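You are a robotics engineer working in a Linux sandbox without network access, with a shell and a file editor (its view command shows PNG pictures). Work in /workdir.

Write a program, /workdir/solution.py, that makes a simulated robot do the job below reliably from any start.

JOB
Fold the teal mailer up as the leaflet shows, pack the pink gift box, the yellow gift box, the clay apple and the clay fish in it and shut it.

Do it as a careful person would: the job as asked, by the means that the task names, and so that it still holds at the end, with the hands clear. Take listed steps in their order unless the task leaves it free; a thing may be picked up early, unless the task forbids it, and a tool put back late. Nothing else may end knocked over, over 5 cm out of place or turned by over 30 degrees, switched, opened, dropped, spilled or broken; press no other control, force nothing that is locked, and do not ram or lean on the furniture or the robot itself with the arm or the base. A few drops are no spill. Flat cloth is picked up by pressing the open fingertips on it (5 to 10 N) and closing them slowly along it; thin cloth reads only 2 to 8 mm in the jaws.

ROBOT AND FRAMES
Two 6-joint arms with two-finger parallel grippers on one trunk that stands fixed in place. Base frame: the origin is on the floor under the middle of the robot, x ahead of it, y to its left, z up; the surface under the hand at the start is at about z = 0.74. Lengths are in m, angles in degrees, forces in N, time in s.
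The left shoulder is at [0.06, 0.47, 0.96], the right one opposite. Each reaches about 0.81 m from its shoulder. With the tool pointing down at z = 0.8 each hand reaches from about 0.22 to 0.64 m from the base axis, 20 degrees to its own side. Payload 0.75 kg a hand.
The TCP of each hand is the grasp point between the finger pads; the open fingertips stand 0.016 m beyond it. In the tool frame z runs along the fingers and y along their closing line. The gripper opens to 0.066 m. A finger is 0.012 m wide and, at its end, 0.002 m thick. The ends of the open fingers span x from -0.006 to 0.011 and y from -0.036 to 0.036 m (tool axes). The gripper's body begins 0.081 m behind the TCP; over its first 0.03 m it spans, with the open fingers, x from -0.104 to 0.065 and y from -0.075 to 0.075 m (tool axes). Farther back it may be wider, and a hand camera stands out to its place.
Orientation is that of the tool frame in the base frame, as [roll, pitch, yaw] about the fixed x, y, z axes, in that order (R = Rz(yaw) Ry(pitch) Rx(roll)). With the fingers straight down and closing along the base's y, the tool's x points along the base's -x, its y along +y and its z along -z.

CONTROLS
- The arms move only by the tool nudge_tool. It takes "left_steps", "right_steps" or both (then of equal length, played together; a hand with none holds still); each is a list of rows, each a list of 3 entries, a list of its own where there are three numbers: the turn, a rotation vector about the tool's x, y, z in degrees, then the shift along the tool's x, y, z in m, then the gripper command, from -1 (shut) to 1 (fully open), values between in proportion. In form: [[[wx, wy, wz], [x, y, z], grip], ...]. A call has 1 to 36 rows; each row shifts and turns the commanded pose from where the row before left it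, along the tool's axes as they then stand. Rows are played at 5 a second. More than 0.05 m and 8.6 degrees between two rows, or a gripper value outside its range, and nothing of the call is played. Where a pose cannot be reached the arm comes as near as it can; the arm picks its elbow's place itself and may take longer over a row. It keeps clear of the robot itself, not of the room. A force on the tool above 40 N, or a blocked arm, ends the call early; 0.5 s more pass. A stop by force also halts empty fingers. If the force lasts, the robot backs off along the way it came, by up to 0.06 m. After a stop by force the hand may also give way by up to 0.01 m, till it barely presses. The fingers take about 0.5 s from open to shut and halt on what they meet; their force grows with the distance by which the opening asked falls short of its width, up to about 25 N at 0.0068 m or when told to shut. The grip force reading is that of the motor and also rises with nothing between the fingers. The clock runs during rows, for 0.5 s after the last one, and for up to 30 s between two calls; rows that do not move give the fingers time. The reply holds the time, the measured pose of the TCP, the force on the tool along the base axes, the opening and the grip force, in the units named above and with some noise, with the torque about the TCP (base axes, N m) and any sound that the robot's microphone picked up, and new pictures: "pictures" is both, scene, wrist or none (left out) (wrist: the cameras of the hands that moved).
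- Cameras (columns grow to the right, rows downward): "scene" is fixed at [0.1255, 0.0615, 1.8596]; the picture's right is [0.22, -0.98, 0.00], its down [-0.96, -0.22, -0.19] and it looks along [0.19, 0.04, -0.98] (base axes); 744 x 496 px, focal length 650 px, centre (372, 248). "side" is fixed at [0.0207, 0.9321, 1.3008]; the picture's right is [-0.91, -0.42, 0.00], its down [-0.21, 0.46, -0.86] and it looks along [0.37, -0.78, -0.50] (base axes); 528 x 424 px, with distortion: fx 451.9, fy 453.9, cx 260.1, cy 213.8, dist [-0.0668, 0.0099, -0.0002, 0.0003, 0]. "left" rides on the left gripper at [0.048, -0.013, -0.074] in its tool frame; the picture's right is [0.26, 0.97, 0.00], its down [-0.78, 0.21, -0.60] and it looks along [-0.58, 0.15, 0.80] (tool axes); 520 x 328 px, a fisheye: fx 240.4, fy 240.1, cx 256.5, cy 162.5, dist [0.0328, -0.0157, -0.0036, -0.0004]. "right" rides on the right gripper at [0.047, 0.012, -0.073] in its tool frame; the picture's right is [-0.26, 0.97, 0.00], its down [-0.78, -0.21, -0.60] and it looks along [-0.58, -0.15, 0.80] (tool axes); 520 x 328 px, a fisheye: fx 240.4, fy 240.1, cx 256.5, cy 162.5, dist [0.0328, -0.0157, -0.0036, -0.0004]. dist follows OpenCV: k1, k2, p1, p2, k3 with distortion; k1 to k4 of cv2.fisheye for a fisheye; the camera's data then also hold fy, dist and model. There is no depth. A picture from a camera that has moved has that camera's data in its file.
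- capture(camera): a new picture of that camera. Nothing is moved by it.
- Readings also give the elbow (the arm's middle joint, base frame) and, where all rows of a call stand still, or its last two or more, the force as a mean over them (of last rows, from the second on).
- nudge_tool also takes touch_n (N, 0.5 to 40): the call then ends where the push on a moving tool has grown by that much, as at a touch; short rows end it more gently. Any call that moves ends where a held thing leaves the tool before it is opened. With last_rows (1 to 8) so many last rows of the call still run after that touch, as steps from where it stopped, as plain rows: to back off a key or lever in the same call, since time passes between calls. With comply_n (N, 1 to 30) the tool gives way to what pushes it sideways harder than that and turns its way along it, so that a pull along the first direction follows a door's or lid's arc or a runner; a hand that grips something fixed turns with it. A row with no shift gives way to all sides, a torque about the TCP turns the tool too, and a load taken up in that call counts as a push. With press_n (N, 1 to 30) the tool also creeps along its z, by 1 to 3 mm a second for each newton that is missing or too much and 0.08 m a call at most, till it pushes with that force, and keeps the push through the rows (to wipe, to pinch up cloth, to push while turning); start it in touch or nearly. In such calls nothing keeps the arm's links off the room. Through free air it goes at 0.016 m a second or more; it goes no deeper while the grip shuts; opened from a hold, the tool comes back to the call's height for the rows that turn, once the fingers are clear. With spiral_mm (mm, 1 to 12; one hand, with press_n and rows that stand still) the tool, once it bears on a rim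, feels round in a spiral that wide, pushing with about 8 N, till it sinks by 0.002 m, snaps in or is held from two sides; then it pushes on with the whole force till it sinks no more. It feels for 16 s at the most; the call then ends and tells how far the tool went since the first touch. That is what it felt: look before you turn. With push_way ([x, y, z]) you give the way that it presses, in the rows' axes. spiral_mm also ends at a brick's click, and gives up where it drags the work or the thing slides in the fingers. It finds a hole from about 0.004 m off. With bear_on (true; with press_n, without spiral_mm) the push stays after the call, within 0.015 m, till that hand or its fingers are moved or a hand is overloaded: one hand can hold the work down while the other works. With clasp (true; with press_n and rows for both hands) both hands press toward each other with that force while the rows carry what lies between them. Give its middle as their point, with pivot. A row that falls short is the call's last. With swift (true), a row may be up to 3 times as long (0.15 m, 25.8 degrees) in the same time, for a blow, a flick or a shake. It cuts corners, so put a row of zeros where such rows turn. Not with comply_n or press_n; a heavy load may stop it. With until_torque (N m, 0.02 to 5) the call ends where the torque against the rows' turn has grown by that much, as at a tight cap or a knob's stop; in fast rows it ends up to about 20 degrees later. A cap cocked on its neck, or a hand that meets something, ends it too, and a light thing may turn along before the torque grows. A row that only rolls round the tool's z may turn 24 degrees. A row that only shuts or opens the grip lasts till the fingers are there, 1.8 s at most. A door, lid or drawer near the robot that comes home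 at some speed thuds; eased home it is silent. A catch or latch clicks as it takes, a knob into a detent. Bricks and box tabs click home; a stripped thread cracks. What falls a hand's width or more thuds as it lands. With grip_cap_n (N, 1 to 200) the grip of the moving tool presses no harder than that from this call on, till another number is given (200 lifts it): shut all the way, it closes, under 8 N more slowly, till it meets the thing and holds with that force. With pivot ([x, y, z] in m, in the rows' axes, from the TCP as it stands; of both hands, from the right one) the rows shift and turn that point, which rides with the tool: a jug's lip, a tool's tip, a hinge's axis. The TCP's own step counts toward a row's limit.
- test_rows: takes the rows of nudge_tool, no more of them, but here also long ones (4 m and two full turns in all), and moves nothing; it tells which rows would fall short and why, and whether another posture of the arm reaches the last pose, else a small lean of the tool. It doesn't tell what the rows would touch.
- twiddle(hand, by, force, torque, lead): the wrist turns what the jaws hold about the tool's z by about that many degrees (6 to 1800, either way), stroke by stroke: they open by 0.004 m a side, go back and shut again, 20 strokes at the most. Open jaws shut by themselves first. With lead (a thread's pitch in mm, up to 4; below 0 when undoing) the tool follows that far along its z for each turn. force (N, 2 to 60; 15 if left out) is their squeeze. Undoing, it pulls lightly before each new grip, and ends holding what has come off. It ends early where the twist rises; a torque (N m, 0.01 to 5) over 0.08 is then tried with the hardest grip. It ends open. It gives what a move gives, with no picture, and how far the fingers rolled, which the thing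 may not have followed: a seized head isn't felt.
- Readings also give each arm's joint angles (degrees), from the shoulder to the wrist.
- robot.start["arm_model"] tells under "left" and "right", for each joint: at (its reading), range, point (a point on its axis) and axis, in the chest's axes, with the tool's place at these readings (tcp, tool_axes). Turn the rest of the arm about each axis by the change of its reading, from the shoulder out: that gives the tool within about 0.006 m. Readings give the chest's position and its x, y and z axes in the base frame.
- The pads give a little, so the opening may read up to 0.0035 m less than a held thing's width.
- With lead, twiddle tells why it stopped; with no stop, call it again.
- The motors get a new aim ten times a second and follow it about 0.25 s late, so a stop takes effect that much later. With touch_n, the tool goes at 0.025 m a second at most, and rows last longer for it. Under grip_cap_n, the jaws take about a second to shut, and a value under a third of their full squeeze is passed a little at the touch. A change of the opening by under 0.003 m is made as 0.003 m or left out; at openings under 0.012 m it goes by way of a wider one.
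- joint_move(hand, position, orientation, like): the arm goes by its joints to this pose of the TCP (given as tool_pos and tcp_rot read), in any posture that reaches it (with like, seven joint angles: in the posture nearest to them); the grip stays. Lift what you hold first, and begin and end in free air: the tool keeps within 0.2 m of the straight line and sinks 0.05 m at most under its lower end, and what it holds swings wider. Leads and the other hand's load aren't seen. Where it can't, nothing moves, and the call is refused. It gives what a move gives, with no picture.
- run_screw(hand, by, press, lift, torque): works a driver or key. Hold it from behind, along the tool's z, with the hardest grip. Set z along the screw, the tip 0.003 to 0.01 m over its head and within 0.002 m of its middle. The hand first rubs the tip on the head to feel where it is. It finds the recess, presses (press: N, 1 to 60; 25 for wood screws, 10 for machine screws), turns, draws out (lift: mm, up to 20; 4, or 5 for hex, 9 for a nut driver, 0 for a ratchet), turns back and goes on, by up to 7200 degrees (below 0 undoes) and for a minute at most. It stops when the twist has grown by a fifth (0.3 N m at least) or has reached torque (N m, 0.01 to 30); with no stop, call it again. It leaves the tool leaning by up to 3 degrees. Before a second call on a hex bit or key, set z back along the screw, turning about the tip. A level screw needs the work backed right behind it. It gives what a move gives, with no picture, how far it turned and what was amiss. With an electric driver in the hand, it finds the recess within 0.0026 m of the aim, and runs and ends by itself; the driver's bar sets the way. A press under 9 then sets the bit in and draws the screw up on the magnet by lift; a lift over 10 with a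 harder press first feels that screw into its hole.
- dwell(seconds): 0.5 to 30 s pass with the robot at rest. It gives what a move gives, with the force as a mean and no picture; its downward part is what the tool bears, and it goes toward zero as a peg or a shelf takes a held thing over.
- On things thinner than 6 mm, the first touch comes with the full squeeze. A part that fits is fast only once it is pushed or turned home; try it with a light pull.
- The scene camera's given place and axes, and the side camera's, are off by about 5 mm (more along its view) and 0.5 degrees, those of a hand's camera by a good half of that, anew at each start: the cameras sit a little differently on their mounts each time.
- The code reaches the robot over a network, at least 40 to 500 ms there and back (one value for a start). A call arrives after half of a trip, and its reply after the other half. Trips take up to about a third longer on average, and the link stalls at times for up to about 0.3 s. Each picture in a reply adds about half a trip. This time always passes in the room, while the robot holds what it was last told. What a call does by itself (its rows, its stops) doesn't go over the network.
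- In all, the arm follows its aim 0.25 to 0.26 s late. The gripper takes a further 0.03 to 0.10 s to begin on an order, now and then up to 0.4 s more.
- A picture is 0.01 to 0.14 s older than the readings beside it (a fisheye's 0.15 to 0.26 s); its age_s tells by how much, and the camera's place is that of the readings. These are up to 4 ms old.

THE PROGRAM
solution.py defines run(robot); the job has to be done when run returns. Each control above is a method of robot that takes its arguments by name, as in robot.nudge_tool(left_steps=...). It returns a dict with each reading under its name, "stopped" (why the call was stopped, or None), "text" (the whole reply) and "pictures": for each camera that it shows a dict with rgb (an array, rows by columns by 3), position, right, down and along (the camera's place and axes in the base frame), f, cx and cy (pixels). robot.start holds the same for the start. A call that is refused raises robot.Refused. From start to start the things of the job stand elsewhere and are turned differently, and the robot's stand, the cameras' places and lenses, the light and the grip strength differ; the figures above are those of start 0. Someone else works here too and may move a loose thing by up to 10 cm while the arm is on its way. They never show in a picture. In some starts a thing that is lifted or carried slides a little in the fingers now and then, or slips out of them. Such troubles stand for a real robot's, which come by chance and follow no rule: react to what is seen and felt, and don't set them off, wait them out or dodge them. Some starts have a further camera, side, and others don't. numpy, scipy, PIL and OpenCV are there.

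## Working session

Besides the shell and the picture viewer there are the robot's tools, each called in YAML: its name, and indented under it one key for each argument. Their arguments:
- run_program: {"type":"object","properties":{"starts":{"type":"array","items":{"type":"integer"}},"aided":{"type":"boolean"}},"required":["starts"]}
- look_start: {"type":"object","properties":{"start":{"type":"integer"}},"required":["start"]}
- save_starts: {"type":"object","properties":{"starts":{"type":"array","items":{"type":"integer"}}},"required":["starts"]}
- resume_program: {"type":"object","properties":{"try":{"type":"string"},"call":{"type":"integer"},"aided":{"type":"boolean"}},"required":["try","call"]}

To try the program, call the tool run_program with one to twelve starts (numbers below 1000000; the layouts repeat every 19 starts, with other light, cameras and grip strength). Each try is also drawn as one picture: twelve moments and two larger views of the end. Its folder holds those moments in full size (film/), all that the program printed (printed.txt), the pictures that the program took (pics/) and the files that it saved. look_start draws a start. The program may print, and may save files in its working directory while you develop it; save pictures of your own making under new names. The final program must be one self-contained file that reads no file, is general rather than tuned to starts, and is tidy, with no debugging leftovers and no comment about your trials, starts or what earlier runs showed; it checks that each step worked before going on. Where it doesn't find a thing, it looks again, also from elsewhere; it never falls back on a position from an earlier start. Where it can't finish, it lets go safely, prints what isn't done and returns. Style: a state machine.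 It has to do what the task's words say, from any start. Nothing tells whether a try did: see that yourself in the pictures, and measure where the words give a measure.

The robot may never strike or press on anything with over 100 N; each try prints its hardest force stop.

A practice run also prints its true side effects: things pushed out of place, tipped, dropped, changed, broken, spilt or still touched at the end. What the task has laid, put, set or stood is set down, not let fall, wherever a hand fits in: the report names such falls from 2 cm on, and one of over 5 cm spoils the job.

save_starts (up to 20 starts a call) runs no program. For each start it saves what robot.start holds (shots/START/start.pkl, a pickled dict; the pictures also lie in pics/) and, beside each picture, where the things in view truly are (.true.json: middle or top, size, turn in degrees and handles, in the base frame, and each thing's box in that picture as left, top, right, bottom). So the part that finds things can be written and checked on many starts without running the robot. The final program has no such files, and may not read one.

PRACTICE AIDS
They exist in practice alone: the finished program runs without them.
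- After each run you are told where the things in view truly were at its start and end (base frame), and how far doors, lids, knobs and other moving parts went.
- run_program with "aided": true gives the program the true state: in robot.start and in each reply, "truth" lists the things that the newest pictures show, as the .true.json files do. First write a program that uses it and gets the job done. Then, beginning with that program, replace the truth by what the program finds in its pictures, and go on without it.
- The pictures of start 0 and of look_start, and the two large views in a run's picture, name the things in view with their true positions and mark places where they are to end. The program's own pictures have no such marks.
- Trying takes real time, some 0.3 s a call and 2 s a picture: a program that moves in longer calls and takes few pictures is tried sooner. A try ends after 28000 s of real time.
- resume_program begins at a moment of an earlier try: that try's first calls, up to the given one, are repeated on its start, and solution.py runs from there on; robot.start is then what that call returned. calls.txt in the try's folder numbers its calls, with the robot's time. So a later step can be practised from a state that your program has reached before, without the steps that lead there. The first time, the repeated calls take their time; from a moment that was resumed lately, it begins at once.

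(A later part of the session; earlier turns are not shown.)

```bash
cd /workdir && sed -n 861,1290p solution.py
```

```text
def over(at, height):
    return vec(*at.place[:2], height)


class Carrier(Watcher):
    """The moves that carry the four things and slide the flat blank."""

    def __init__(self, robot):
        super().__init__(robot)
        self.lag, self.held = dict.fromkeys(SIDES, 11.0), None
        self.missed = {}                 # where a hand's camera last failed to make out each thing

    def effort(self, name, grasp, at):
        """How awkward it is to hold a thing this way where `at` says; infinite if the hand cannot."""
        arm, axes = self.arms[hand_for(name)], grasp_axes(grasp, at)
        corners = Frame(over(at, GRIP_HEIGHT), axes)(HAND_CORNERS)
        postures = [arm.joints_for(GROUND(over(at, height)), axes, NEUTRAL) for height in (GRIP_HEIGHT, TRAVEL)]
        if any(q is None or q[1] > 66 or abs(q[3]) > 100 or q[4] < 15 or abs(q[5]) > 160 for q in postures) \
                or np.any((corners[:, 0] < STAND_EDGE) & (corners[:, 2] < STAND_TOP)):
            return np.inf
        fingers = at.place[:2] + np.outer((-38, 38), axes[:2, 1])
        crowding = sum(np.maximum(48 - np.linalg.norm(fingers - other.place[:2], axis=1), 0).sum()
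                       for other_name, other in self.things.items() if other_name != name)
        askew = 0 if is_round(name) else abs(wrap(grasp.twist, 90))
        return abs(grasp.lean) + askew + 0.1 * abs(postures[0][5]) + 4 * crowding \
            + 0.3 * max(corners[:, 0].max() - 520, 0)

    def easiest(self, name, grasps, at):
        efforts = [self.effort(name, grasp, at) for grasp in grasps]
        return grasps[int(np.argmin(efforts))] if np.isfinite(min(efforts)) else None

    def confirmed(self, name, at):
        """Accepts a sighting that the hand's camera does not bear out only once a new search has repeated it."""
        earlier, self.missed[name] = self.missed.get(name), at
        if earlier is None or np.linalg.norm(earlier.place - at.place) > 8:
            raise Stopped(f"the {name} is not where it was")
        return at

    def hover(self, name, grasps):
        """Brings a hand over a thing, until its camera confirms the place; gives the grasp and its axes."""
        side = hand_for(name)
        for _ in range(4):
            before = self.things.pop(name)
            grasp = self.easiest(name, grasps, before)
            if grasp is None:
                raise Stopped(f"the {name} is out of reach")
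            above = Way(over(before, TRAVEL), grasp_axes(grasp, before), OPEN, NO_PUSH)
            self.go(GROUND, {side: [above]}, by_joints=True)
            self.go(GROUND, {side: [Way(over(before, HOVER)), Way()]})
            at = self.view(SIDES[side]).spot(name, before.place[:2], (140, 140), cell=1.0)
            if at is None:
                at = self.confirmed(name, before)
            twisted = 0 if is_round(name) else wrap(at.heading - before.heading, 180)
            self.things[name] = at = at._replace(heading=before.heading + twisted)
            if np.linalg.norm(at.place - before.place) < 15 and abs(twisted) < 15:
                return grasp, grasp_axes(grasp, at)
        raise Stopped(f"the {name} does not lie still")

    def pick(self, name, grasps):
        """Takes a thing gently and lifts it; gives the grasp."""
        side = hand_for(name)
        grasp, axes = self.hover(name, grasps)
        at = self.things.pop(name)
        self.go(GROUND, {side: [Way(over(at, 32), axes), Way(over(at, 14)), Way()]}, step=12)
        if GROUND.local(self.arms[side].pose.origin)[2] > 18:
            raise Stopped(f"the fingers came down on the {name}")
        self.go(GROUND, {side: [Way(over(at, GRIP_HEIGHT)), Way()]}, step=5)
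        self.go(GROUND, {side: [Way(grip=SHUT)] + [Way()] * 5}, grip_cap_n=GENTLE_GRIP)
        self.held = name
        self.check_hold()
        self.go(GROUND, {side: [Way(over(at, CARRY)), Way()]}, step=12)
        self.check_hold()
        return grasp

    def check_hold(self):
        name, thing = self.held, THINGS[self.held]
        if not thing.width - 14 < self.arms[hand_for(name)].width < thing.length + 7:
            self.held = None
            raise Stopped(f"the {name} is not in the fingers")

    def set_down(self, frame, tip):
        """Lowers the held thing until it stands, lets go and rises again."""
        side = hand_for(self.held)
        self.go(frame, {side: [Way(tip + 26 * UP)]}, step=15)
        self.check_hold()
        for height, force in ((12, 0), (6, 0), (0, 1.5)):
            self.go(frame, {side: [Way(tip + height * UP, push=-force * UP), Way(), Way()]}, step=4)
            if frame.local(self.arms[side].pose.origin)[2] > tip[2] + height + 5.5:
                break
        self.held = None
        self.arms[side].grip = opening(min(self.arms[side].width + 11, FULL_OPENING))
        self.go(frame, {side: [Way()] * 4}, grip_cap_n=FULL_GRIP)
        self.go(frame, {side: [Way(tip + 40 * UP, push=NO_PUSH), Way(vec(*tip[:2], TRAVEL))]}, step=20)

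    def park(self, name):
        """Moves a thing out of the hands' way, to where it is easily taken for packing."""
        side = hand_for(name)
        grasp = self.pick(name, parking_grasps(name))
        places = [Sighting(GROUND(vec(x, -side * y, 0)), way) for x, y in PARKING for way in range(0, 360, 30)]

        def cost(at):
            nearest = min((np.linalg.norm(other.place - at.place) for other in self.things.values()), default=np.inf)
            return self.effort(name, grasp, at) + 10 * max(100 - nearest, 0) + 0.3 * abs(at.place[1]) \
                + min(self.effort(name, later, at) for later in packing_grasps(name))

        at = min(places, key=cost)
        self.go(GROUND, {side: [Way(over(at, CARRY), grasp_axes(grasp, at))]}, step=20, by_joints=True)
        self.set_down(GROUND, over(at, GRIP_HEIGHT))
        self.found(name, self.view(SIDES[side]).spot(name, at.place[:2], (140, 140), cell=1.0))

    def pack(self, name):
        """Sets a thing on its place in the mailer."""
        side, slot = hand_for(name), SLOTS[name]
        beside = vec(side * 190, slot.v - 10, 0)
        self.pick(name, packing_grasps(name))
        self.go(self.mailer, {side: [Way(beside + CARRY * UP, tool(270, slot.lean, 270))]}, step=20, by_joints=True)
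        self.check_hold()
        self.go(self.mailer, {side: [Way(vec(side * 150, beside[1], OVER_WALL)), Way(vec(slot.u, slot.v, OVER_WALL)),
                                     Way()]}, step=15)
        self.set_down(self.mailer, vec(slot.u, slot.v, BOARD + GRIP_HEIGHT))
        self.found(name, self.view(SIDES[side]).spot(name, self.mailer.origin[:2], (100, 110), BOARD, cell=1.0))
        self.go(self.mailer, {side: [Way(vec(side * ASIDE[0], beside[1], TRAVEL))]})
        self.look()

    def slide_blank(self, goal):
        """Slides the blank toward a place with a fingertip of each hand; these lag, so they go a little far."""
        start, flat = self.mailer, self.folds["back"] < 10
        twist, shift = np.clip(wrap(goal.yaw - start.yaw), -40, 40), goal.origin - start.origin
        stages = [Frame.on_table(*(start.origin + shift * share)[:2], start.yaw + twist * share)
                  for share in np.linspace(0, 1, 6)]
        axes = {side: AHEAD.axes @ mirrored(Way(axes=tool(90 if flat else 0, 30, 180)), side).axes for side in SIDES}

        def leverage(side, spot):
            track = np.array([stage(spot) for stage in stages])
            if track[:, 0].min() < 280 or any(self.arms[side].joints_for(tip, axes[side], NEUTRAL) is None
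                                              for tip in [*track, track[-1] + vec(20, 0, 0)]):
                return -np.inf
            return np.min([-side * (tip - stage.origin)[1] for tip, stage in zip(track, stages)])

        choice = [vec(u, v, BOARD) for u, v in DRAG_SPOTS if flat or v == 0]
        spots = {side: max(choice, key=lambda spot: leverage(side, spot)) for side in SIDES}
        drifts = {side: stages[-1](spot) - start(spot) for side, spot in spots.items()}
        ahead = {side: drift / max(np.linalg.norm(drift), 6) for side, drift in drifts.items()}

        def tip(side, stage, height=0.0, force=0.0, pull=0.0):
            lead = ahead[side] * self.lag[side] * (stage is not start)
            return Way(stage(spots[side]) + lead + height * UP, axes[side], SHUT, force * (pull * ahead[side] - UP))

        def play(*ways, **options):
            self.go(Frame(), {side: [tip(side, *way) for way in ways] for side in SIDES}, **options)

        play((start, 110), by_joints=True)
        play((start, 11), step=20)
        play((start, 0, 3), (start, 0, 8), (start, 0, 8), step=3)
        play(*[(stage, 0, 8, 0.3) for stage in stages], (stages[-1], 0, 8), (stages[-1], 0, 8), step=6)
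        play((stages[-1], 5), (stages[-1], 110), step=20)
        self.shape = Shape(stages[-1], self.folds)
        self.look()
        for side, spot in spots.items():
            self.lag[side] = np.clip(self.lag[side] + 0.6 * (stages[-1](spot) - self.mailer(spot)) @ ahead[side], 0, 25)


# ---------------------------------------------------------------- folding

NEAR_PLACE = Frame.on_table(383, -92, -90)   # here the flat lid stays clear of the leaflet
WORK_PLACE = Frame.on_table(390, 0, -90)     # here the hands stay clear of the robot's stand
CLAMPING = Way(vec(-110, -68, 100), tool(180, 12, 0), opening(60))              # on the way to the front wall
BASE_HOLD = Way(vec(5, -20, 4), tool(0, 36, 0), opening(50))
FRONT_HOLD = Way(vec(10, -86, 4), to_front(5) @ tool(0, 22, 0), opening(24))     # presses the flat front wall down


def finger_at(point, axes, width, toward, push=NO_PUSH):
    """The way that puts the tip of the finger which lies farther `toward` on a point."""
    across = axes[:, 1] * np.sign(axes[:, 1] @ heading(toward))
    return Way(point - across * width / 2, axes, opening(width), push)


def on_panel(name, u, v, folds):
    """A point on the outer face of a panel, and the panel's axes."""
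    frame = panel_frames(folds)[name]
    return frame(vec(u, v, 0)), frame.axes


def swung(point, angle, end=1):
    """Where a point of the flat blank goes as all behind the back wall's hinge, or the front wall's, turns up."""
    hinge = vec(0, end * WALL_HINGE, BOARD / 2)
    return hinge + to_front(angle) @ (point - hinge)


def behind_wing(angle, u, force=0, under=None, end=1):
    """The way that lays one finger behind the wing, with the lid swung up by `angle`."""
    normal = to_front(angle) @ UP
    axes = tool(90, 50, 180) @ about_z(-min(angle, 100))
    under = 12 * max(0, 1 - angle / 90) if under is None else under
    tip = swung(vec(u, WALL_HINGE + 128, 0), angle, end) - normal * under + axes[:, 1] * FULL_OPENING / 2
    return Way(tip, axes, OPEN, normal * force)


def on_inner_wall(outer, top, inner, distance):
    """A point just off the right inner wall's outer face, `distance` from its crease, and the way it gives."""
    point, axes = on_panel("right inner", INNER_HINGE + distance, -3,
                           {"right outer": outer, "right top": top, "right inner": inner})
    return point - axes[:, 2], axes[:, 2]


def astride(u, z, width=None, push=NO_PUSH):
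    """The way that holds the fingers across a side wall; they are shut if no width is given."""
    return Way(vec(u, -3, z), to_front(20) @ tool(270), SHUT if width is None else opening(width), push)


class Folder(Carrier):
    """The folding moves. Each is written for the right hand at work on the right side, the left one holding."""

    @property
    def clamp(self):
        """Where the holding hand clamps the front wall: toward its own side, but clear of a wing that is folded in."""
        folded = max(self.folds[f"{name} wing"] for name in SIDES.values()) > 45
        return vec(0 if folded else -46, -WALL_HINGE, 9)

    def off(self, place, reach, twist):
        """Whether the mailer is farther from a place than this, or more turned."""
        return np.any(np.abs(self.mailer.origin - place.origin)[:2] > reach) \
            or abs(wrap(self.mailer.yaw - place.yaw)) > twist

    def act(self, side, work=None, hold=None, **options):
        paths = {s: [mirrored(way, side) for way in ways] for s, ways in ((side, work), (-side, hold)) if ways}
        self.go(self.mailer, paths, **options)

    def squeeze(self, side, work=None, hold=None, **options):
        """Like act, for closing the fingers on card that gives way, which the robot may take for a lost hold."""
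        for _ in range(4):
            try:
                return self.act(side, work, hold, **options)
            except Stopped:
                if not self.lost_hold:
                    raise
                self.act(side, hold=[Way()])
        raise Stopped("the fingers found no hold")

    def where(self, side):
        """Where the fingertips of one hand are, as on the right side of the mailer."""
        return self.mailer.local(self.arms[side].pose.origin) * vec(side, 1, 1)

    def aside(self, side, work=None, hold=None):
        """Turns the hands, beside the mailer, into the poses that these ways have."""
        self.act(side, work and [Way(ASIDE, work.axes, work.grip, NO_PUSH)],
                 hold and [Way(ASIDE * vec(-1, 1, 1), hold.axes, hold.grip, NO_PUSH)], by_joints=True)

    def hold_down(self, side, way, force, work=None):
        """Sets the holding hand down, and presses from where it has truly come to rest."""
        over = way.tip + vec(0, -6, 95)
        self.act(side, hold=[Way(over, way.axes, way.grip)])
        self.act(side, work, [Way(way.tip + 11 * UP)], step=20)
        self.act(side, hold=[Way(way.tip, push=-5 * UP)], step=2.5)
        arm = self.arms[-side]
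        arm.aim = arm.joints + arm.offsets
        self.act(side, hold=[Way(push=-force * UP * 0.7), Way(push=-force * UP), Way()])

    def let_go(self, side, work=None):
        """Takes the holding hand up and aside."""
        at = self.mailer.local(self.arms[-side].goal.origin) * vec(side, 1, 1)
        self.act(side, work, [Way(at + 6 * UP, push=NO_PUSH), Way(at + vec(-10, -6, 95)), Way(ASIDE * vec(-1, 1, 1))])

    def hold_wall(self, side, work=None):
        """Holds the mailer down by its front wall, which the fingers clamp upright."""
        self.aside(side, work and work[0], CLAMPING)
        self.act(side, hold=[CLAMPING, Way(self.clamp + vec(0, -9, 91))])
        self.act(side, work, [Way(self.clamp + vec(0, -4, 31)), Way(self.clamp + 24 * UP)], step=20)
        self.squeeze(side, hold=[Way(grip=opening(width)) for width in (45, 30, 18, 12)])
        self.squeeze(side, hold=[Way(self.clamp)], step=8)
        if self.where(-side)[2] > self.clamp[2] + 12:
            raise Stopped("the fingers did not get down the front wall")
        self.squeeze(side, hold=[Way(grip=opening(width)) for width in (6, 0, 0)])
        self.act(side, hold=[Way(push=-force * UP) for force in (8, 15, 22, 22)])

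    def release_wall(self, side):
        self.act(side, hold=[Way(push=NO_PUSH), Way(grip=opening(14)), Way(), Way(), Way(self.clamp + 24 * UP),
                             Way(grip=opening(40)), Way(self.clamp + vec(0, -7, 36))])
        self.let_go(side)

    def leave_wall(self, side):
        """Takes the working hand aside, and slides the mailer back to the working place before letting it go."""
        self.act(side, [Way(ASIDE)], [Way(push=NO_PUSH)])
        if self.off(WORK_PLACE, 6, 2):
            self.shape = Shape(WORK_PLACE, self.folds)
            self.act(side, hold=[Way(self.clamp + UP, CLAMPING.axes), Way(), Way()], step=4, swing=2)
        self.release_wall(side)

    def fetch_back(self, side):
        """Brings a mailer with upright walls back to the working place."""
        self.hold_wall(side)
        self.leave_wall(side)
        self.look()

    def crease_lid(self):
        """Lifts a wing's edge by friction until the lid's crease gives, which leaves a gap under the wing."""
        corner, outward = vec(112, 215.4, 0), heading(71)
        steep = turn(np.cross(UP, outward) * 8) @ tool(161, 28, 161)

        def edge(angle, along=0.0, across=0.0, off=0.0, up=0.0):
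            point = swung(corner + outward * off, angle) + UP * (2 + up)
            return finger_at(point, steep, FULL_OPENING, 71, to_front(angle) @ (UP * across - outward * along))

        self.expected = {"lid": (-3, 11, 40), "back": (-3, 0, 20)}
        self.aside(1, edge(0), BASE_HOLD)
        self.act(1, [edge(0, off=9, up=70)])
        self.hold_down(1, BASE_HOLD, 25, [edge(0, off=9, up=15), edge(0, across=-3, off=9)])
        self.act(1, [edge(0, 0, -3), edge(0, 9, -2), Way(), Way()], [Way(), Way(push=4 * outward - 25 * UP)], step=4)
        self.act(1, [edge(0.5, 9), edge(12, 9, 2), edge(20, 9, 2), edge(37, 8, 2)], step=3)
        self.act(1, [edge(22, 3), edge(14, off=12), edge(14, off=18, up=70)], [Way(push=-20 * UP)], step=8)
        self.let_go(1, [Way(ASIDE)])
        self.look()

    def slip_under_wing(self, holding, force):
        """Holds the blank down, and slips a finger into the gap under the right wing."""
        self.aside(1, behind_wing(0, 155), holding)
        self.hold_down(1, holding, force, [behind_wing(0, 165, under=-70), behind_wing(0, 150, under=-15)])
        self.act(1, [behind_wing(0, 146, under=-4), behind_wing(0, 114, under=-4)], step=8)

    def crease_front(self):
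        """With the front wall held down, lifts all the rest by a wing, which leaves a gap under that wall."""
        self.expected = {"front": (-3, 18, 50), "lid": (-3, 11, 40), "back": (-3, 0, 40)}
        self.slip_under_wing(FRONT_HOLD, 22)
        self.act(1, [behind_wing(4, 104, 1, 2, -1), behind_wing(9, 96, 1, 6, -1)], step=6)
        self.act(1, [behind_wing(angle, 94, 1.5, 8, -1) for angle in (20, 30, 40, 52)], step=10)
        self.wait(4)
        self.act(1, [behind_wing(angle, u, 0, 8, -1) for angle, u in ((40, 98), (25, 106), (12, 125), (10, 175))],
                 step=15)
        self.let_go(1, [behind_wing(10, 175, under=-60, end=-1), Way(ASIDE)])
        self.look()

    def lift_lid(self):
        """Swings the lid up by a wing until the back wall's crease gives."""
        self.expected = {"back": (0, 30, 70), "lid": (-5, 11, 50)}
        self.slip_under_wing(BASE_HOLD, 24)
        self.act(1, [behind_wing(6, 104, 1, 2), behind_wing(14, 96, 2)], step=6)
        self.act(1, [behind_wing(angle, u, 2.5) for angle, u in ((25, 94), (40, 96), (55, 102), (70, 108), (80, 110))],
                 step=8)
        self.act(1, [behind_wing(angle, u) for angle, u in ((65, 112), (50, 115), (35, 170))], step=14)
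        self.let_go(1, [Way(ASIDE)])
        self.look()

    def raise_front(self):
        """Hooks a finger under the front wall's edge, then bends the wall far over so that it stays upright."""
        steep, leaning = to_front(8) @ tool(180, 18, 180), to_front(10) @ tool(180, 35, 180)

        def at(v, z, push=NO_PUSH, axes=steep, width=FULL_OPENING):
            return finger_at(vec(24, v, z), axes, width, 270, push)

        def face(angle, force):
            point, axes = on_panel("front", 24, -WALL_HINGE - 44, {"front": angle})
            return at(point[1], point[2] + 4, force * axes[:, 2], leaning, 26)

        holding = Way(vec(-12, 31, 6), tool(-4, 39, -4) @ about_z(-10), opening(28))
        self.expected = {"front": (0, 85, 100), "left front ear": (-45, -5, 10), "right front ear": (-45, -5, 10)}
        self.aside(1, at(0, 0), holding)
        self.act(1, [at(-126, 70)])
        self.hold_down(1, holding, 25, [at(-126, 25), at(-123, 4)])
        self.act(1, [at(-112, 5, vec(0, 1, 0)), at(-104, 16, vec(0, 3, 1)), at(-95, 28, vec(0, 4, 1)),
                     at(-80, 38, vec(0, 4, 1), leaning, 46), at(-61, 44, vec(0, 4, 0), leaning, 26)],
                 [Way(push=vec(0, -3, -25))], step=6)
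        self.act(1, [face(105, 5), face(120, 5), face(135, 5), face(150, 7)], step=6)
        self.wait(10)
        self.act(1, [face(angle, 0) for angle in range(135, 59, -15)], step=12)
        self.let_go(1, [at(-90, 100, axes=leaning, width=26), Way(ASIDE)])
        self.look()

    def raise_back(self):
        """Bends the back wall far over, with a finger behind one of the lid's wings, so that it stays upright."""
        holding = Way(vec(-138, -12, 7), tool(0, 50, 0), OPEN)
        self.expected = {"back": (20, 82, 110), "lid": (-5, 12, 50),
                         "left back ear": (-45, -10, 20), "right back ear": (-45, -10, 20)}
        self.aside(1, behind_wing(25, 0), holding)
        self.hold_down(1, holding, 28, [behind_wing(25, 170), behind_wing(25, 105)])
        self.act(1, [behind_wing(angle, 94, 2.5) for angle in (45, 60, 75, 90, 105, 120, 132, 143, 154)], step=8)
        self.wait(10)
        self.act(1, [behind_wing(angle, u) for angle, u in ((135, 95), (120, 100), (100, 110), (80, 118), (74, 170))],
                 step=12)
        self.let_go(1, [Way(ASIDE)])
        self.look()

    def fold_ears(self, side):
        """Swings the two ears of one side far in, so that they stay square to their walls."""
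        def ear(end, angle, force=0, r=44, z=14):
            along, normal = vec(cosd(angle), -end * sind(angle), 0), vec(sind(angle), end * cosd(angle), 0)
            poses = ((151, 45, 195), (88, 50, 168)) if end > 0 else ((124, 48, 163), (150, 42, 168))
            axes = tool(*(np.interp(angle, (0, 148), pair) for pair in zip(*poses)))
            return Way(vec(EAR_HINGE, 60 * end, z) + along * r + normal * 5, axes, SHUT, -normal * force)

        self.expected = {"front": (55, 78, 100), "back": (55, 78, 100),
                         **{f"{SIDES[side]} {end} ear": (-30, 90, 130) for end in ENDS.values()}}
        self.hold_wall(side, [ear(1, -30, r=110, z=60)])
        for end in (1, -1):
            self.act(side, [ear(end, 0, r=72, z=25), ear(end, -32, r=68), ear(end, -32)], step=20)
            self.act(side, [ear(end, angle, 2.5) for angle in (-15, 0, 20, 40, 60, 80, 100, 120, 135, 148)], step=8)
            self.wait(8)
            self.act(side, [ear(end, angle) for angle in (120, 95, 70)] + [ear(end, 40, r=90, z=30)], step=15)
        self.leave_wall(side)
        self.look()

    def set_back_wall(self, side):
        """Nudges the back wall upright again, which the ears have pushed out."""
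        self.aside(side, behind_wing(76, 0))
        self.act(side, [behind_wing(76, 170), behind_wing(76, 105)], step=20)
        self.act(side, [behind_wing(104, 105, 1.5)] + [Way()] * 4, step=8)
        self.act(side, [behind_wing(82, 108), behind_wing(82, 170), Way(ASIDE)], step=20)

    def slip_under_side(self, side):
        """Lifts the held mailer a little, to get a finger under the flat side wall."""
        def flat(u, z):
            return finger_at(vec(u, -3, z), tool(90, 42, 180), FULL_OPENING, 0)

        self.act(side, [flat(250, 40), flat(240, 14)], [Way(push=NO_PUSH), Way(self.clamp + 40 * UP)], step=8)
        self.act(side, [flat(230, 7), flat(196, 7)], step=8)
        self.act(side, hold=[Way(self.clamp)], step=6)
        self.act(side, hold=[Way(push=-force * UP) for force in (8, 15, 22, 22)])

    def bend_side(self, side):
        """Bends a side wall's two outer creases; the second one goes farthest with the wall let back out."""
        def under(outer, top, distance, force, lean, along=0):
            point, normal = on_inner_wall(outer, top, 12, distance)
            return finger_at(point, tool(90, lean, 180), FULL_OPENING, 0, normal * force + about_y(90) @ normal * along)

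        name = SIDES[side]
        raised = self.folds[f"{name} outer"]
        start = under(raised - 18, 0, 22, 0, 42)
        self.expect_side(side, 48, 58, 5)
        self.hold_wall(side)
```

```bash
cd /workdir && sed -n 1291,1725p solution.py
```

```text
        self.aside(side, start)
        if raised < 25:
            self.slip_under_side(side)
        else:
            self.act(side, [start._replace(tip=start.tip - 70 * start.axes[:, 2]), start], step=12)
        self.act(side, [under(outer, 14, 22, 2, max(42, 33 + outer / 5)) for outer in (20, 32, 45, 60, 75)
                        if outer > min(raised, 70)], step=6)
        self.act(side, [under(90, 10, 23, 4, 50, 1), under(90, 22, 23, 7, 50, 3), under(90, 38, 21, 7, 50, 3),
                        under(90, 55, 17, 7, 50, 2), under(90, 70, 14, 7, 50, 2)], step=4)
        self.act(side, [under(84, 74, 13, 8, 48, 2), under(76, 84, 13, 8, 45, 2), under(68, 94, 13, 8, 42, 2),
                        under(58, 104, 13, 8, 40, 1), under(48, 114, 13, 8, 38)], step=3)
        self.wait(3)
        self.act(side, [under(48, 87, 13, 0, 40), under(45, 57, 13, 0, 42), Way(vec(150, -3, 110))], step=10)
        self.leave_wall(side)
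        self.look()

    def expect_side(self, side, outer, top, inner):
        name, walls = SIDES[side], (75, 88, 92) if self.latched else (55, 80, 92)
        self.expected = {f"{name} outer": (0, outer, 92), f"{name} top": (0, top, 100),
                         f"{name} inner": (0, inner, 110), "front": walls, "back": walls}

    def roll_side(self, side):
        """Stands the outer wall against the ears and rolls the inner wall over them, down into the mailer."""
        def over(outer, top, inner, distance, force, lean, width=None):
            point, normal = on_inner_wall(outer, top, inner, distance)
            return finger_at(point + vec(1, 0, 0), to_front(20) @ tool(270, lean, 180), width or 102 - point[0],
                             180, normal * force)

        start = over(36, 58, 5, 12, 0, 15, 45)
        self.aside(side, start)
        self.act(side, [Way(vec(185, -3, 95)), start], step=20)
        self.act(side, [over(55, 60, 5, 12, 1, 15, 45), over(75, 63, 6, 13, 2, 15, 45), over(90, 68, 8, 15, 3, 15, 40)],
                 step=6)
        self.act(side, [over(90, 82, 14, 18, 5, 14), over(90, 90, 30, 22, 6, 11), over(90, 90, 55, 26, 5, 6)], step=3)
        self.act(side, [astride(81, 36, 34), astride(80, 10, 36), Way()], step=4)

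    def note_latch(self, side):
        """Takes a side wall as finished, and the walls that it holds as upright."""
        self.latched.add(side)
        self.assume({f"{SIDES[side]} {part}": 90 for part in ("outer", "top", "inner", "front ear", "back ear")})
        self.expected = {"front": (75, 88, 92), "back": (75, 88, 92), "lid": (-25, self.folds["lid"], 25)}

    def seat_tabs(self, side):
        """Pinches the inner wall's foot over the slots and presses the wall home, listening for its two tabs."""
        for way in (astride(83, 10, 26), astride(85, 11, 20), astride(90, 12)):
            self.squeeze(side, [way, Way(), Way(), Way()])
        self.squeeze(side, [Way()] * 4, grip_cap_n=8)
        wall = self.where(side)[0]
        self.squeeze(side, [Way(push=-10 * UP), astride(wall, 8, push=-22 * UP)] + [Way()] * 5)
        if self.clicks >= 2:
            self.note_latch(side)
        self.squeeze(side, [astride(wall, 8), Way()])
        self.act(side, [astride(wall, 10, 30), Way(), Way(), Way()], grip_cap_n=FULL_GRIP)
        self.act(side, [astride(wall, 78, 30)], step=15)
        self.act(side, [astride(wall - 2, 76), Way(), Way(), Way()])
        self.act(side, [astride(wall - 2, 64, push=-3 * UP), Way()], step=2.5)
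        self.act(side, [Way(push=-force * UP) for force in (8, 13, 18, 22, 26, 26, 26)])
        self.act(side, [Way(push=NO_PUSH), astride(wall, 85)], step=15)
        if self.clicks >= 2:
            self.note_latch(side)
        self.leave_wall(side)
        self.look()

    def fold_side(self, side):
        """Makes the double wall of one side."""
        self.clicks = 0
        self.expect_side(side, 90, 90, 90)
        self.hold_wall(side)
        if not self.latched:
            self.set_back_wall(side)
        self.roll_side(side)
        self.seat_tabs(side)

    def seat_side(self, side):
        """Presses home a double wall that stands but has not clicked."""
        self.expect_side(side, 90, 90, 90)
        self.hold_wall(side)
        self.aside(side, astride(0, 0, 44))
        self.act(side, [astride(185, 95, 44), astride(80, 85, 44), astride(80, 10, 36), Way()], step=10)
        self.seat_tabs(side)

    def open_lid(self, side):
        """Bends the lid back, out of the way, with the fingers astride its edge."""
        def front(lid, u=68, gap=0.0, force=0):
            frame = panel_frames({"back": 88, "lid": lid})["lid"]
            axes = tool(90, 50, 180) @ about_z(-90 - 0.6 * lid)
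            return finger_at(frame(vec(u, LID_HINGE + 72, BOARD + gap)), axes, FULL_OPENING, 270,
                             -frame.axes[:, 2] * force)

        start = self.folds["lid"] - 6
        self.expected = {"lid": (-30, -8, 25)}
        self.hold_wall(side)
        self.aside(side, front(start))
        self.act(side, [front(start, 160, 32), front(start, gap=32)], step=20)
        self.act(side, [front(lid, force=3) for lid in np.linspace(start, -30, 4)], step=8)
        self.wait(3)
        self.act(side, [front(-5, gap=28), front(-5, 160, 28)], step=20)
        self.leave_wall(side)
        self.look()


# ---------------------------------------------------------------- shutting

LEVEL = tool(0, 74, 180)                 # fingers nearly level, pointing in from the right and closing along v
BACK_SET = 88.0                          # where the latched side walls hold the back wall
LID_LENGTH = TUCK_HINGE - LID_HINGE
BENT_TUCK, BENT_WING = 35.0, 60.0         # the least angles at which these count as folded
LID_HOME = 66.0                          # a fingertip on the shut lid is no higher than this


def on_lid(lid, u, height, ahead):
    """A point `height` from the lid's hinge and `ahead` of its middle plane, toward the inside."""
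    return panel_frames({"back": BACK_SET, "lid": lid})["lid"](vec(u, LID_HINGE + height, BOARD / 2 + ahead))


def along_lid(lid):
    return to_front(BACK_SET + lid - 90) @ LEVEL


def lid_press(lid, reach, lean, force):
    """The way that puts the rear one of the open fingers on the lid, `reach` from its front edge."""
    return finger_at(on_lid(lid, -42, LID_LENGTH - reach, -2), to_front(lean) @ tool(180, 16, 180), FULL_OPENING, 90,
                     -force * UP)


class Closer(Folder):
    """The moves that fold the lid's flaps and shut it."""

    def __init__(self, robot):
        super().__init__(robot)
        self.lid_home = False

    def bend_tuck(self, side):
        """Pinches the tuck flap from the side and turns it about its crease."""
        lid = self.folds["lid"]

        def flap(tuck, u, width):
            tip = on_lid(lid, u, LID_LENGTH + 30 * cosd(tuck), 30 * sind(tuck))
            return Way(tip, to_front(BACK_SET + lid + tuck - 90) @ tool(0, 90, 180), opening(width), NO_PUSH)

        tuck = self.folds["tuck"]
        self.aside(side, flap(tuck, 0, 60))
        self.act(side, [flap(tuck, 150, 60), flap(tuck, 42, 60)])
        self.squeeze(side, [flap(tuck, 42, width) for width in (45, 30, 15, 0, 0, 0)])
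        self.squeeze(side, [flap(angle, 42, 0) for angle in np.linspace(tuck, 108, 9)[1:]])
        self.wait(4)
        self.squeeze(side, [flap(angle, 42, 0) for angle in (90, 75, 62)])
        self.act(side, [flap(62, 42, 24), Way(), Way()])
        self.act(side, [flap(62, 150, 24), Way(ASIDE)])

    def flatten_wing(self, side):
        """Pushes one wing round with a finger and pinches it flat; tells whether lid and wing are in the pinch."""
        lid = self.folds["lid"]

        def wing(angle, gap=2.5, force=4):
            lever = np.interp(angle, (15, 60, 120), (35, 32, 35))
            give = np.interp(angle, (0, 15, 45, 90, 135), (0, 13, 13, 8, 4))
            ahead = lever * sind(angle) - gap * cosd(angle) + give
            width = max(44 * (angle <= 90), ahead + 6)
            tip = on_lid(lid, WING_HINGE + lever * cosd(angle) + gap * sind(angle), 45, ahead - width / 2)
            return Way(tip, along_lid(lid), opening(width), -force * vec(sind(angle), cosd(angle), 0))

        start = wing(0, 26, 0)
        self.aside(side, start)
        self.act(side, [start._replace(tip=start.tip + vec(50, 0, 0)), start])
        self.act(side, [wing(0, force=0), wing(15), wing(30), wing(45)], step=6)
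        self.act(side, [wing(angle) for angle in (60, 75, 90)], step=6)
        self.squeeze(side, [wing(angle) for angle in (105, 120, 135)], step=5)
        self.squeeze(side, [wing(150, force=0), Way(on_lid(lid, 48, 47, 2), grip=SHUT)] + [Way()] * 3, step=5)
        self.wait(10)
        return self.arms[side].width > BOARD

    def free_wing(self, side, lid):
        """Slides the fingers off a flattened wing."""
        self.act(side, [Way(on_lid(lid, 48, 47, 5), along_lid(lid), opening(22), NO_PUSH), Way(), Way()])
        self.act(side, [Way(on_lid(lid, 70, 49, 8), grip=opening(34)), Way(on_lid(lid, 100, 52, 8))], step=8)
        self.act(side, [Way(on_lid(lid, 150, 52, 8)), Way(ASIDE)])

    def swing_lid(self, side, far, rest):
        """Swings the pinched lid, bearing down on the mailer through it, and lets it go where it will rest."""
        def pinch(lid, force):
            return Way(on_lid(lid, 48, 47, 2), along_lid(lid), push=-force * UP)

        self.squeeze(side, [pinch(lid, 7) for lid in np.linspace(self.folds["lid"], far, 7)], step=6, swing=5)
        self.wait(5)
        self.squeeze(side, [pinch(lid, 3) for lid in ((far + rest) / 2, rest)], step=6)
        self.free_wing(side, rest)

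    def raise_lid(self, side):
        """Stands a tipped lid up again by a folded wing, so that a hand can get at the front wall."""
        self.expected = {"lid": (-25, 0, 50)}
        self.flatten_wing(side)
        self.swing_lid(side, -25, -5)
        self.look()

    def tuck_in(self, side):
        """Forks the lid's front edge, one fingertip on the lid and one on the tuck flap, and leads the flap in.

        The other hand stands behind the back wall as a stop, so that the mailer does not slide away.
        """
        def fork(lid, tuck, reach=35, lift=0.0, down=0, back=0):
            tilt = BACK_SET + lid - 90
            down_lid, down_tuck = vec(0, sind(tilt), -cosd(tilt)), vec(0, -sind(tilt + tuck), cosd(tilt + tuck))
            front = on_lid(lid, -42, LID_LENGTH, 0) + down_tuck * reach + to_front(-90) @ down_tuck * 2
            rear = on_lid(lid, -42, LID_LENGTH, -2)
            if tilt > (180 - tuck) / 2:
                rear = rear + down_lid * reach
            else:
                rear = rear + down_lid * max(0, (rear - front)[2]) / cosd(tilt)
                rear = vec(-42, rear[1] + 2, front[2])
            across, leaning = rear - front, tool(180, np.interp(lid, (25, 54), (25, 16)), 180)
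            return Way((front + rear) / 2 + lift * UP, to_front(bearing(across[1:])) @ leaning,
                       opening(np.linalg.norm(across)), vec(0, back, -down))

        def stop(gap, force=0, u=-62, z=40):
            return Way(vec(u, WALL_HINGE + 11 + gap, z), to_front(-22) @ tool(90, 50, 0), SHUT, vec(0, -force, 0))

        lid, tuck = self.folds["lid"], self.folds["tuck"]
        self.expected = {"lid": (20, 91, 93), "tuck": (40, 88, 110)}
        self.aside(side, fork(lid, tuck), stop(0))
        self.act(side, [Way(ASIDE + 80 * UP), fork(lid, tuck, lift=30), fork(lid, tuck, lift=8)],
                 [stop(30, u=-200, z=100)])
        self.act(side, [fork(angle, tuck + 6, down=2) for angle in np.linspace(lid, 54, 5)], step=5)
        self.act(side, hold=[stop(24, u=-90, z=50), stop(12), stop(0), Way()], step=12)
        bending = ((80, 2), (95, 4), (108, 4), (120, 4))
        self.squeeze(side, [fork(54, angle, down=3, back=force) for angle, force in bending],
                     [stop(0, force) for _, force in bending], step=4, swing=4)
        self.squeeze(side, [fork(angle, 120, down=4, back=4) for angle in (60, 66)], step=3)
        self.squeeze(side, [fork(74, 112, 25, down=4, back=2)], [stop(0, 2)], step=3)
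        self.act(side, [lid_press(75, 25, 15, 4), Way()], [stop(0)], step=4)
        self.act(side, [lid_press(82, 28, 8, 5), lid_press(92, 30, 0, 6)], step=4)
        self.act(side, [lid_press(92, 30, 0, 10)], [stop(20), stop(30, u=-200, z=100), Way(ASIDE * vec(-1, 1, 1))])
        self.press_home(side)

    def press_home(self, side):
        """Presses harder until the lid sinks no more, and feels whether it has come down to the walls' height."""
        for force in (15, 20, 25, 30):
            before = self.where(side)[2]
            self.act(side, [Way(push=-force * UP), Way(), Way()])
            if before - self.where(side)[2] < 1.5:
                break
        self.wait(10)
        self.lid_home = self.where(side)[2] < LID_HOME
        self.act(side, [Way(push=NO_PUSH), Way(vec(-20, -55, 110)), Way(ASIDE)])
        self.look()

    def press_lid(self, side):
        """Presses down a lid whose flaps are in, but which is not yet home."""
        down = lid_press(92, 30, 0, 0)
        self.expected = {"lid": (20, 91, 93)}
        self.aside(side, down)
        self.act(side, [Way(down.tip + 70 * UP), Way(down.tip + 40 * UP)])
        self.act(side, [down, lid_press(92, 30, 0, 10), Way()], step=4)
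        self.press_home(side)

    def fold_flaps(self, side):
        """Folds one wing in, and the tuck flap too if it is still flat; after the second wing, tips the lid."""
        wing, other = (f"{SIDES[s]} wing" for s in (side, -side))
        self.expected = {wing: (0, 100, 130), "lid": (-25, self.folds["lid"], 50), "tuck": (0, 60, 100)}
        self.hold_wall(side)
        if self.folds["tuck"] < BENT_TUCK:
            self.bend_tuck(side)
        if self.flatten_wing(side) and self.folds[other] >= BENT_WING:
            self.expected["lid"] = (-25, 24, 60)
            self.release_wall(side)
            self.swing_lid(side, 48, 30)
        else:
            self.free_wing(side, self.folds["lid"])
            self.leave_wall(side)
        self.look()


# ---------------------------------------------------------------- the state machine

TRIES = {"slide_blank": 10, "crease_lid": 5, "park": 5, "pack": 5, "find_things": 10, "recover": 12}
TIPPED_LID, TUCKED_LID, SHUT_LID = 10.0, 70.0, 82.0     # the least angles that the lid shows at these stages


class Job(Closer):
    """What has been seen and felt decides the next state; each state ends by looking at what it has done."""

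    def __init__(self, robot):
        super().__init__(robot)
        self.tries = Counter()

    @property
    def loose(self):
        return [name for name in SLOTS if name not in self.packed]

    @property
    def tipped(self):
        """Whether the lid leans so far forward that it keeps a hand from the front wall."""
        return not self.loose and self.folds["lid"] >= TIPPED_LID and self.folds["tuck"] >= BENT_TUCK

    @property
    def shut(self):
        return self.lid_home and self.folds["lid"] >= SHUT_LID

    def to_slide(self, place, twist):
        """Whether the blank still has to be slid to a place; the longer that takes, the less exact it need be."""
        slack = 1 + 0.25 * max(self.tries["slide_blank", place] - 3, 0)
        return self.off(place, vec(10, 20) * slack, twist * slack)

    def next_state(self):
        """The state to enter, as a method's name and its arguments; None once the job is done."""
        if self.shape is None:
            return ("survey",)
        return self.next_clearing() or self.next_wall() or self.next_side() or self.next_packing() \
            or self.next_closing()

    def next_clearing(self):
        """Each loose thing has to be known, out of the way of the folding, and easy to take."""
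        if any(name not in self.things for name in self.loose):
            return ("find_things",)
        for name in sorted(self.loose, key=lambda name: -abs(self.things[name].place[1])):
            at = self.things[name]
            in_the_way = len(self.latched) < 2 and abs(at.place[1]) < WORK_ZONE
            if in_the_way or self.easiest(name, packing_grasps(name), at) is None:
                return "park", name
        return None

    def next_wall(self):
        """The front and back walls are creased, each crease leaving a gap for the next, and stood up."""
        folds = self.folds
        if folds["back"] < 15:
            if self.to_slide(NEAR_PLACE, 6):
                return "slide_blank", NEAR_PLACE
            if folds["lid"] + folds["back"] < 6:
                return ("crease_lid",)
            return ("crease_front",) if folds["front"] < 8 else ("lift_lid",)
        if folds["front"] < (73 if folds["back"] < 60 and self.tries["raise_front",] < 2 else 55):
            return ("slide_blank", WORK_PLACE) if self.to_slide(WORK_PLACE, 4) else ("raise_front",)
        if not self.tipped and self.off(WORK_PLACE, (22, 40), 12):
            return "fetch_back", 1 if self.mailer.origin[1] > 0 else -1
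        return ("raise_back",) if folds["back"] < 60 else None

    def next_side(self):
        """The ears go in, and then each side wall is rolled over them until its tabs click."""
        folds = self.folds
        for side, name in SIDES.items():
            if side not in self.latched and min(folds[f"{name} {end} ear"] for end in ENDS.values()) < 60:
                return "fold_ears", side
        for side, name in reversed(SIDES.items()):
            if side not in self.latched:
                if folds[f"{name} outer"] > 80:
                    return "seat_side", side
                if self.latched and folds["lid"] > 1:
                    return "open_lid", -side
                return "fold_side" if folds[f"{name} top"] + folds[f"{name} inner"] > 45 else "bend_side", side
        return None

    def next_packing(self):
        return ("pack", self.loose[0]) if self.loose else None

    def next_closing(self):
        """The lid's flaps are folded, led into the mailer, and the lid is pressed home."""
        folds = self.folds
        for side, name in SIDES.items():
            if folds[f"{name} wing"] < BENT_WING:
                return ("raise_lid", -side) if self.tipped else ("fold_flaps", side)
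        if not self.tipped:
            return "fold_flaps", -1
        if folds["lid"] < TUCKED_LID:
            return "tuck_in", 1
        return None if self.shut else ("press_lid", 1)

    def survey(self):
        """Finds the flat blank and calibrates by it; each new attempt has the hands somewhere else."""
        self.both(AHEAD, [LOOKOUTS[self.tries["survey",] - 1]], by_joints=True)
        self.realign()
        self.shape = search(self.view("scene"), Shape(Frame.on_table(360, 0, -90), {}), range(-180, 180, 6), 250)
        if self.gauge() < 0.7:
            self.shape = None

    def find_things(self):
        self.seek([name for name in self.loose if name not in self.things])

    def withdraw(self):
        """Sets down what is still held, lets go, and draws both hands back along their fingers."""
        for arm in self.arms.values():
            arm.relax()
        if self.held and not self.lost_hold:
            side = hand_for(self.held)
            below = vec(*self.arms[side].pose.origin[:2], GRIP_HEIGHT)
            with suppress(Stopped):
                self.move(GROUND, {side: [Way(below)]}, step=5, touch_n=10)
        self.held = None
        for arm in self.arms.values():
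            arm.grip = max(arm.grip, opening(min(arm.width + 14, FULL_OPENING)))
        self.move(GROUND, {side: [Way()] * 4 for side in SIDES}, grip_cap_n=FULL_GRIP)
        for side, arm in self.arms.items():
            at = GROUND.inverse() @ arm.pose
            back = at.origin - at.axes[:, 2] * 70
            for tip in (back, vec(*back[:2], max(back[2], TRAVEL))) if at.origin[2] < 2 * TRAVEL else ():
                with suppress(Stopped):
                    self.move(GROUND, {side: [Way(tip)]}, step=15)

    def recover(self):
        self.withdraw()
        if self.shape is not None:
            self.look()

    def undone(self):
        """The parts of the job that are left."""
        return ["folding the mailer up"] * (len(self.latched) < 2) \
            + [f"packing the {name}" for name in self.loose] + ["shutting it"] * (not self.shut)

    def run(self):
        """Goes from state to state; one that is cut short leads to `recover`, one that keeps failing to Trouble."""
        state = self.next_state()
        while state:
            self.tries[state] += 1
            if self.tries[state] > TRIES.get(state[0], 3):
                raise Trouble(f"{state[0]} did not work")
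            try:
                getattr(self, state[0])(*state[1:])
                state = self.next_state()
            except (Stopped, self.robot.Refused) as reason:
                print(f"{state[0]} was interrupted: {reason}")
                state = ("recover",)


def run(robot):
    job = Job(robot)
    try:
        job.run()
        print("The mailer is folded, packed and shut.")
    except Exception as reason:
        with suppress(Stopped, robot.Refused):
            job.withdraw()
        print(f"Gave up: {reason}. Not done: {', '.join(job.undone())}.")
```

```bash
cd /workdir && ./bk >/dev/null 2>&1; cp solution.py solution_098.py; md5sum solution.py
```

```text
cec103715119f5f9a0105af1a12a1956  solution.py
```

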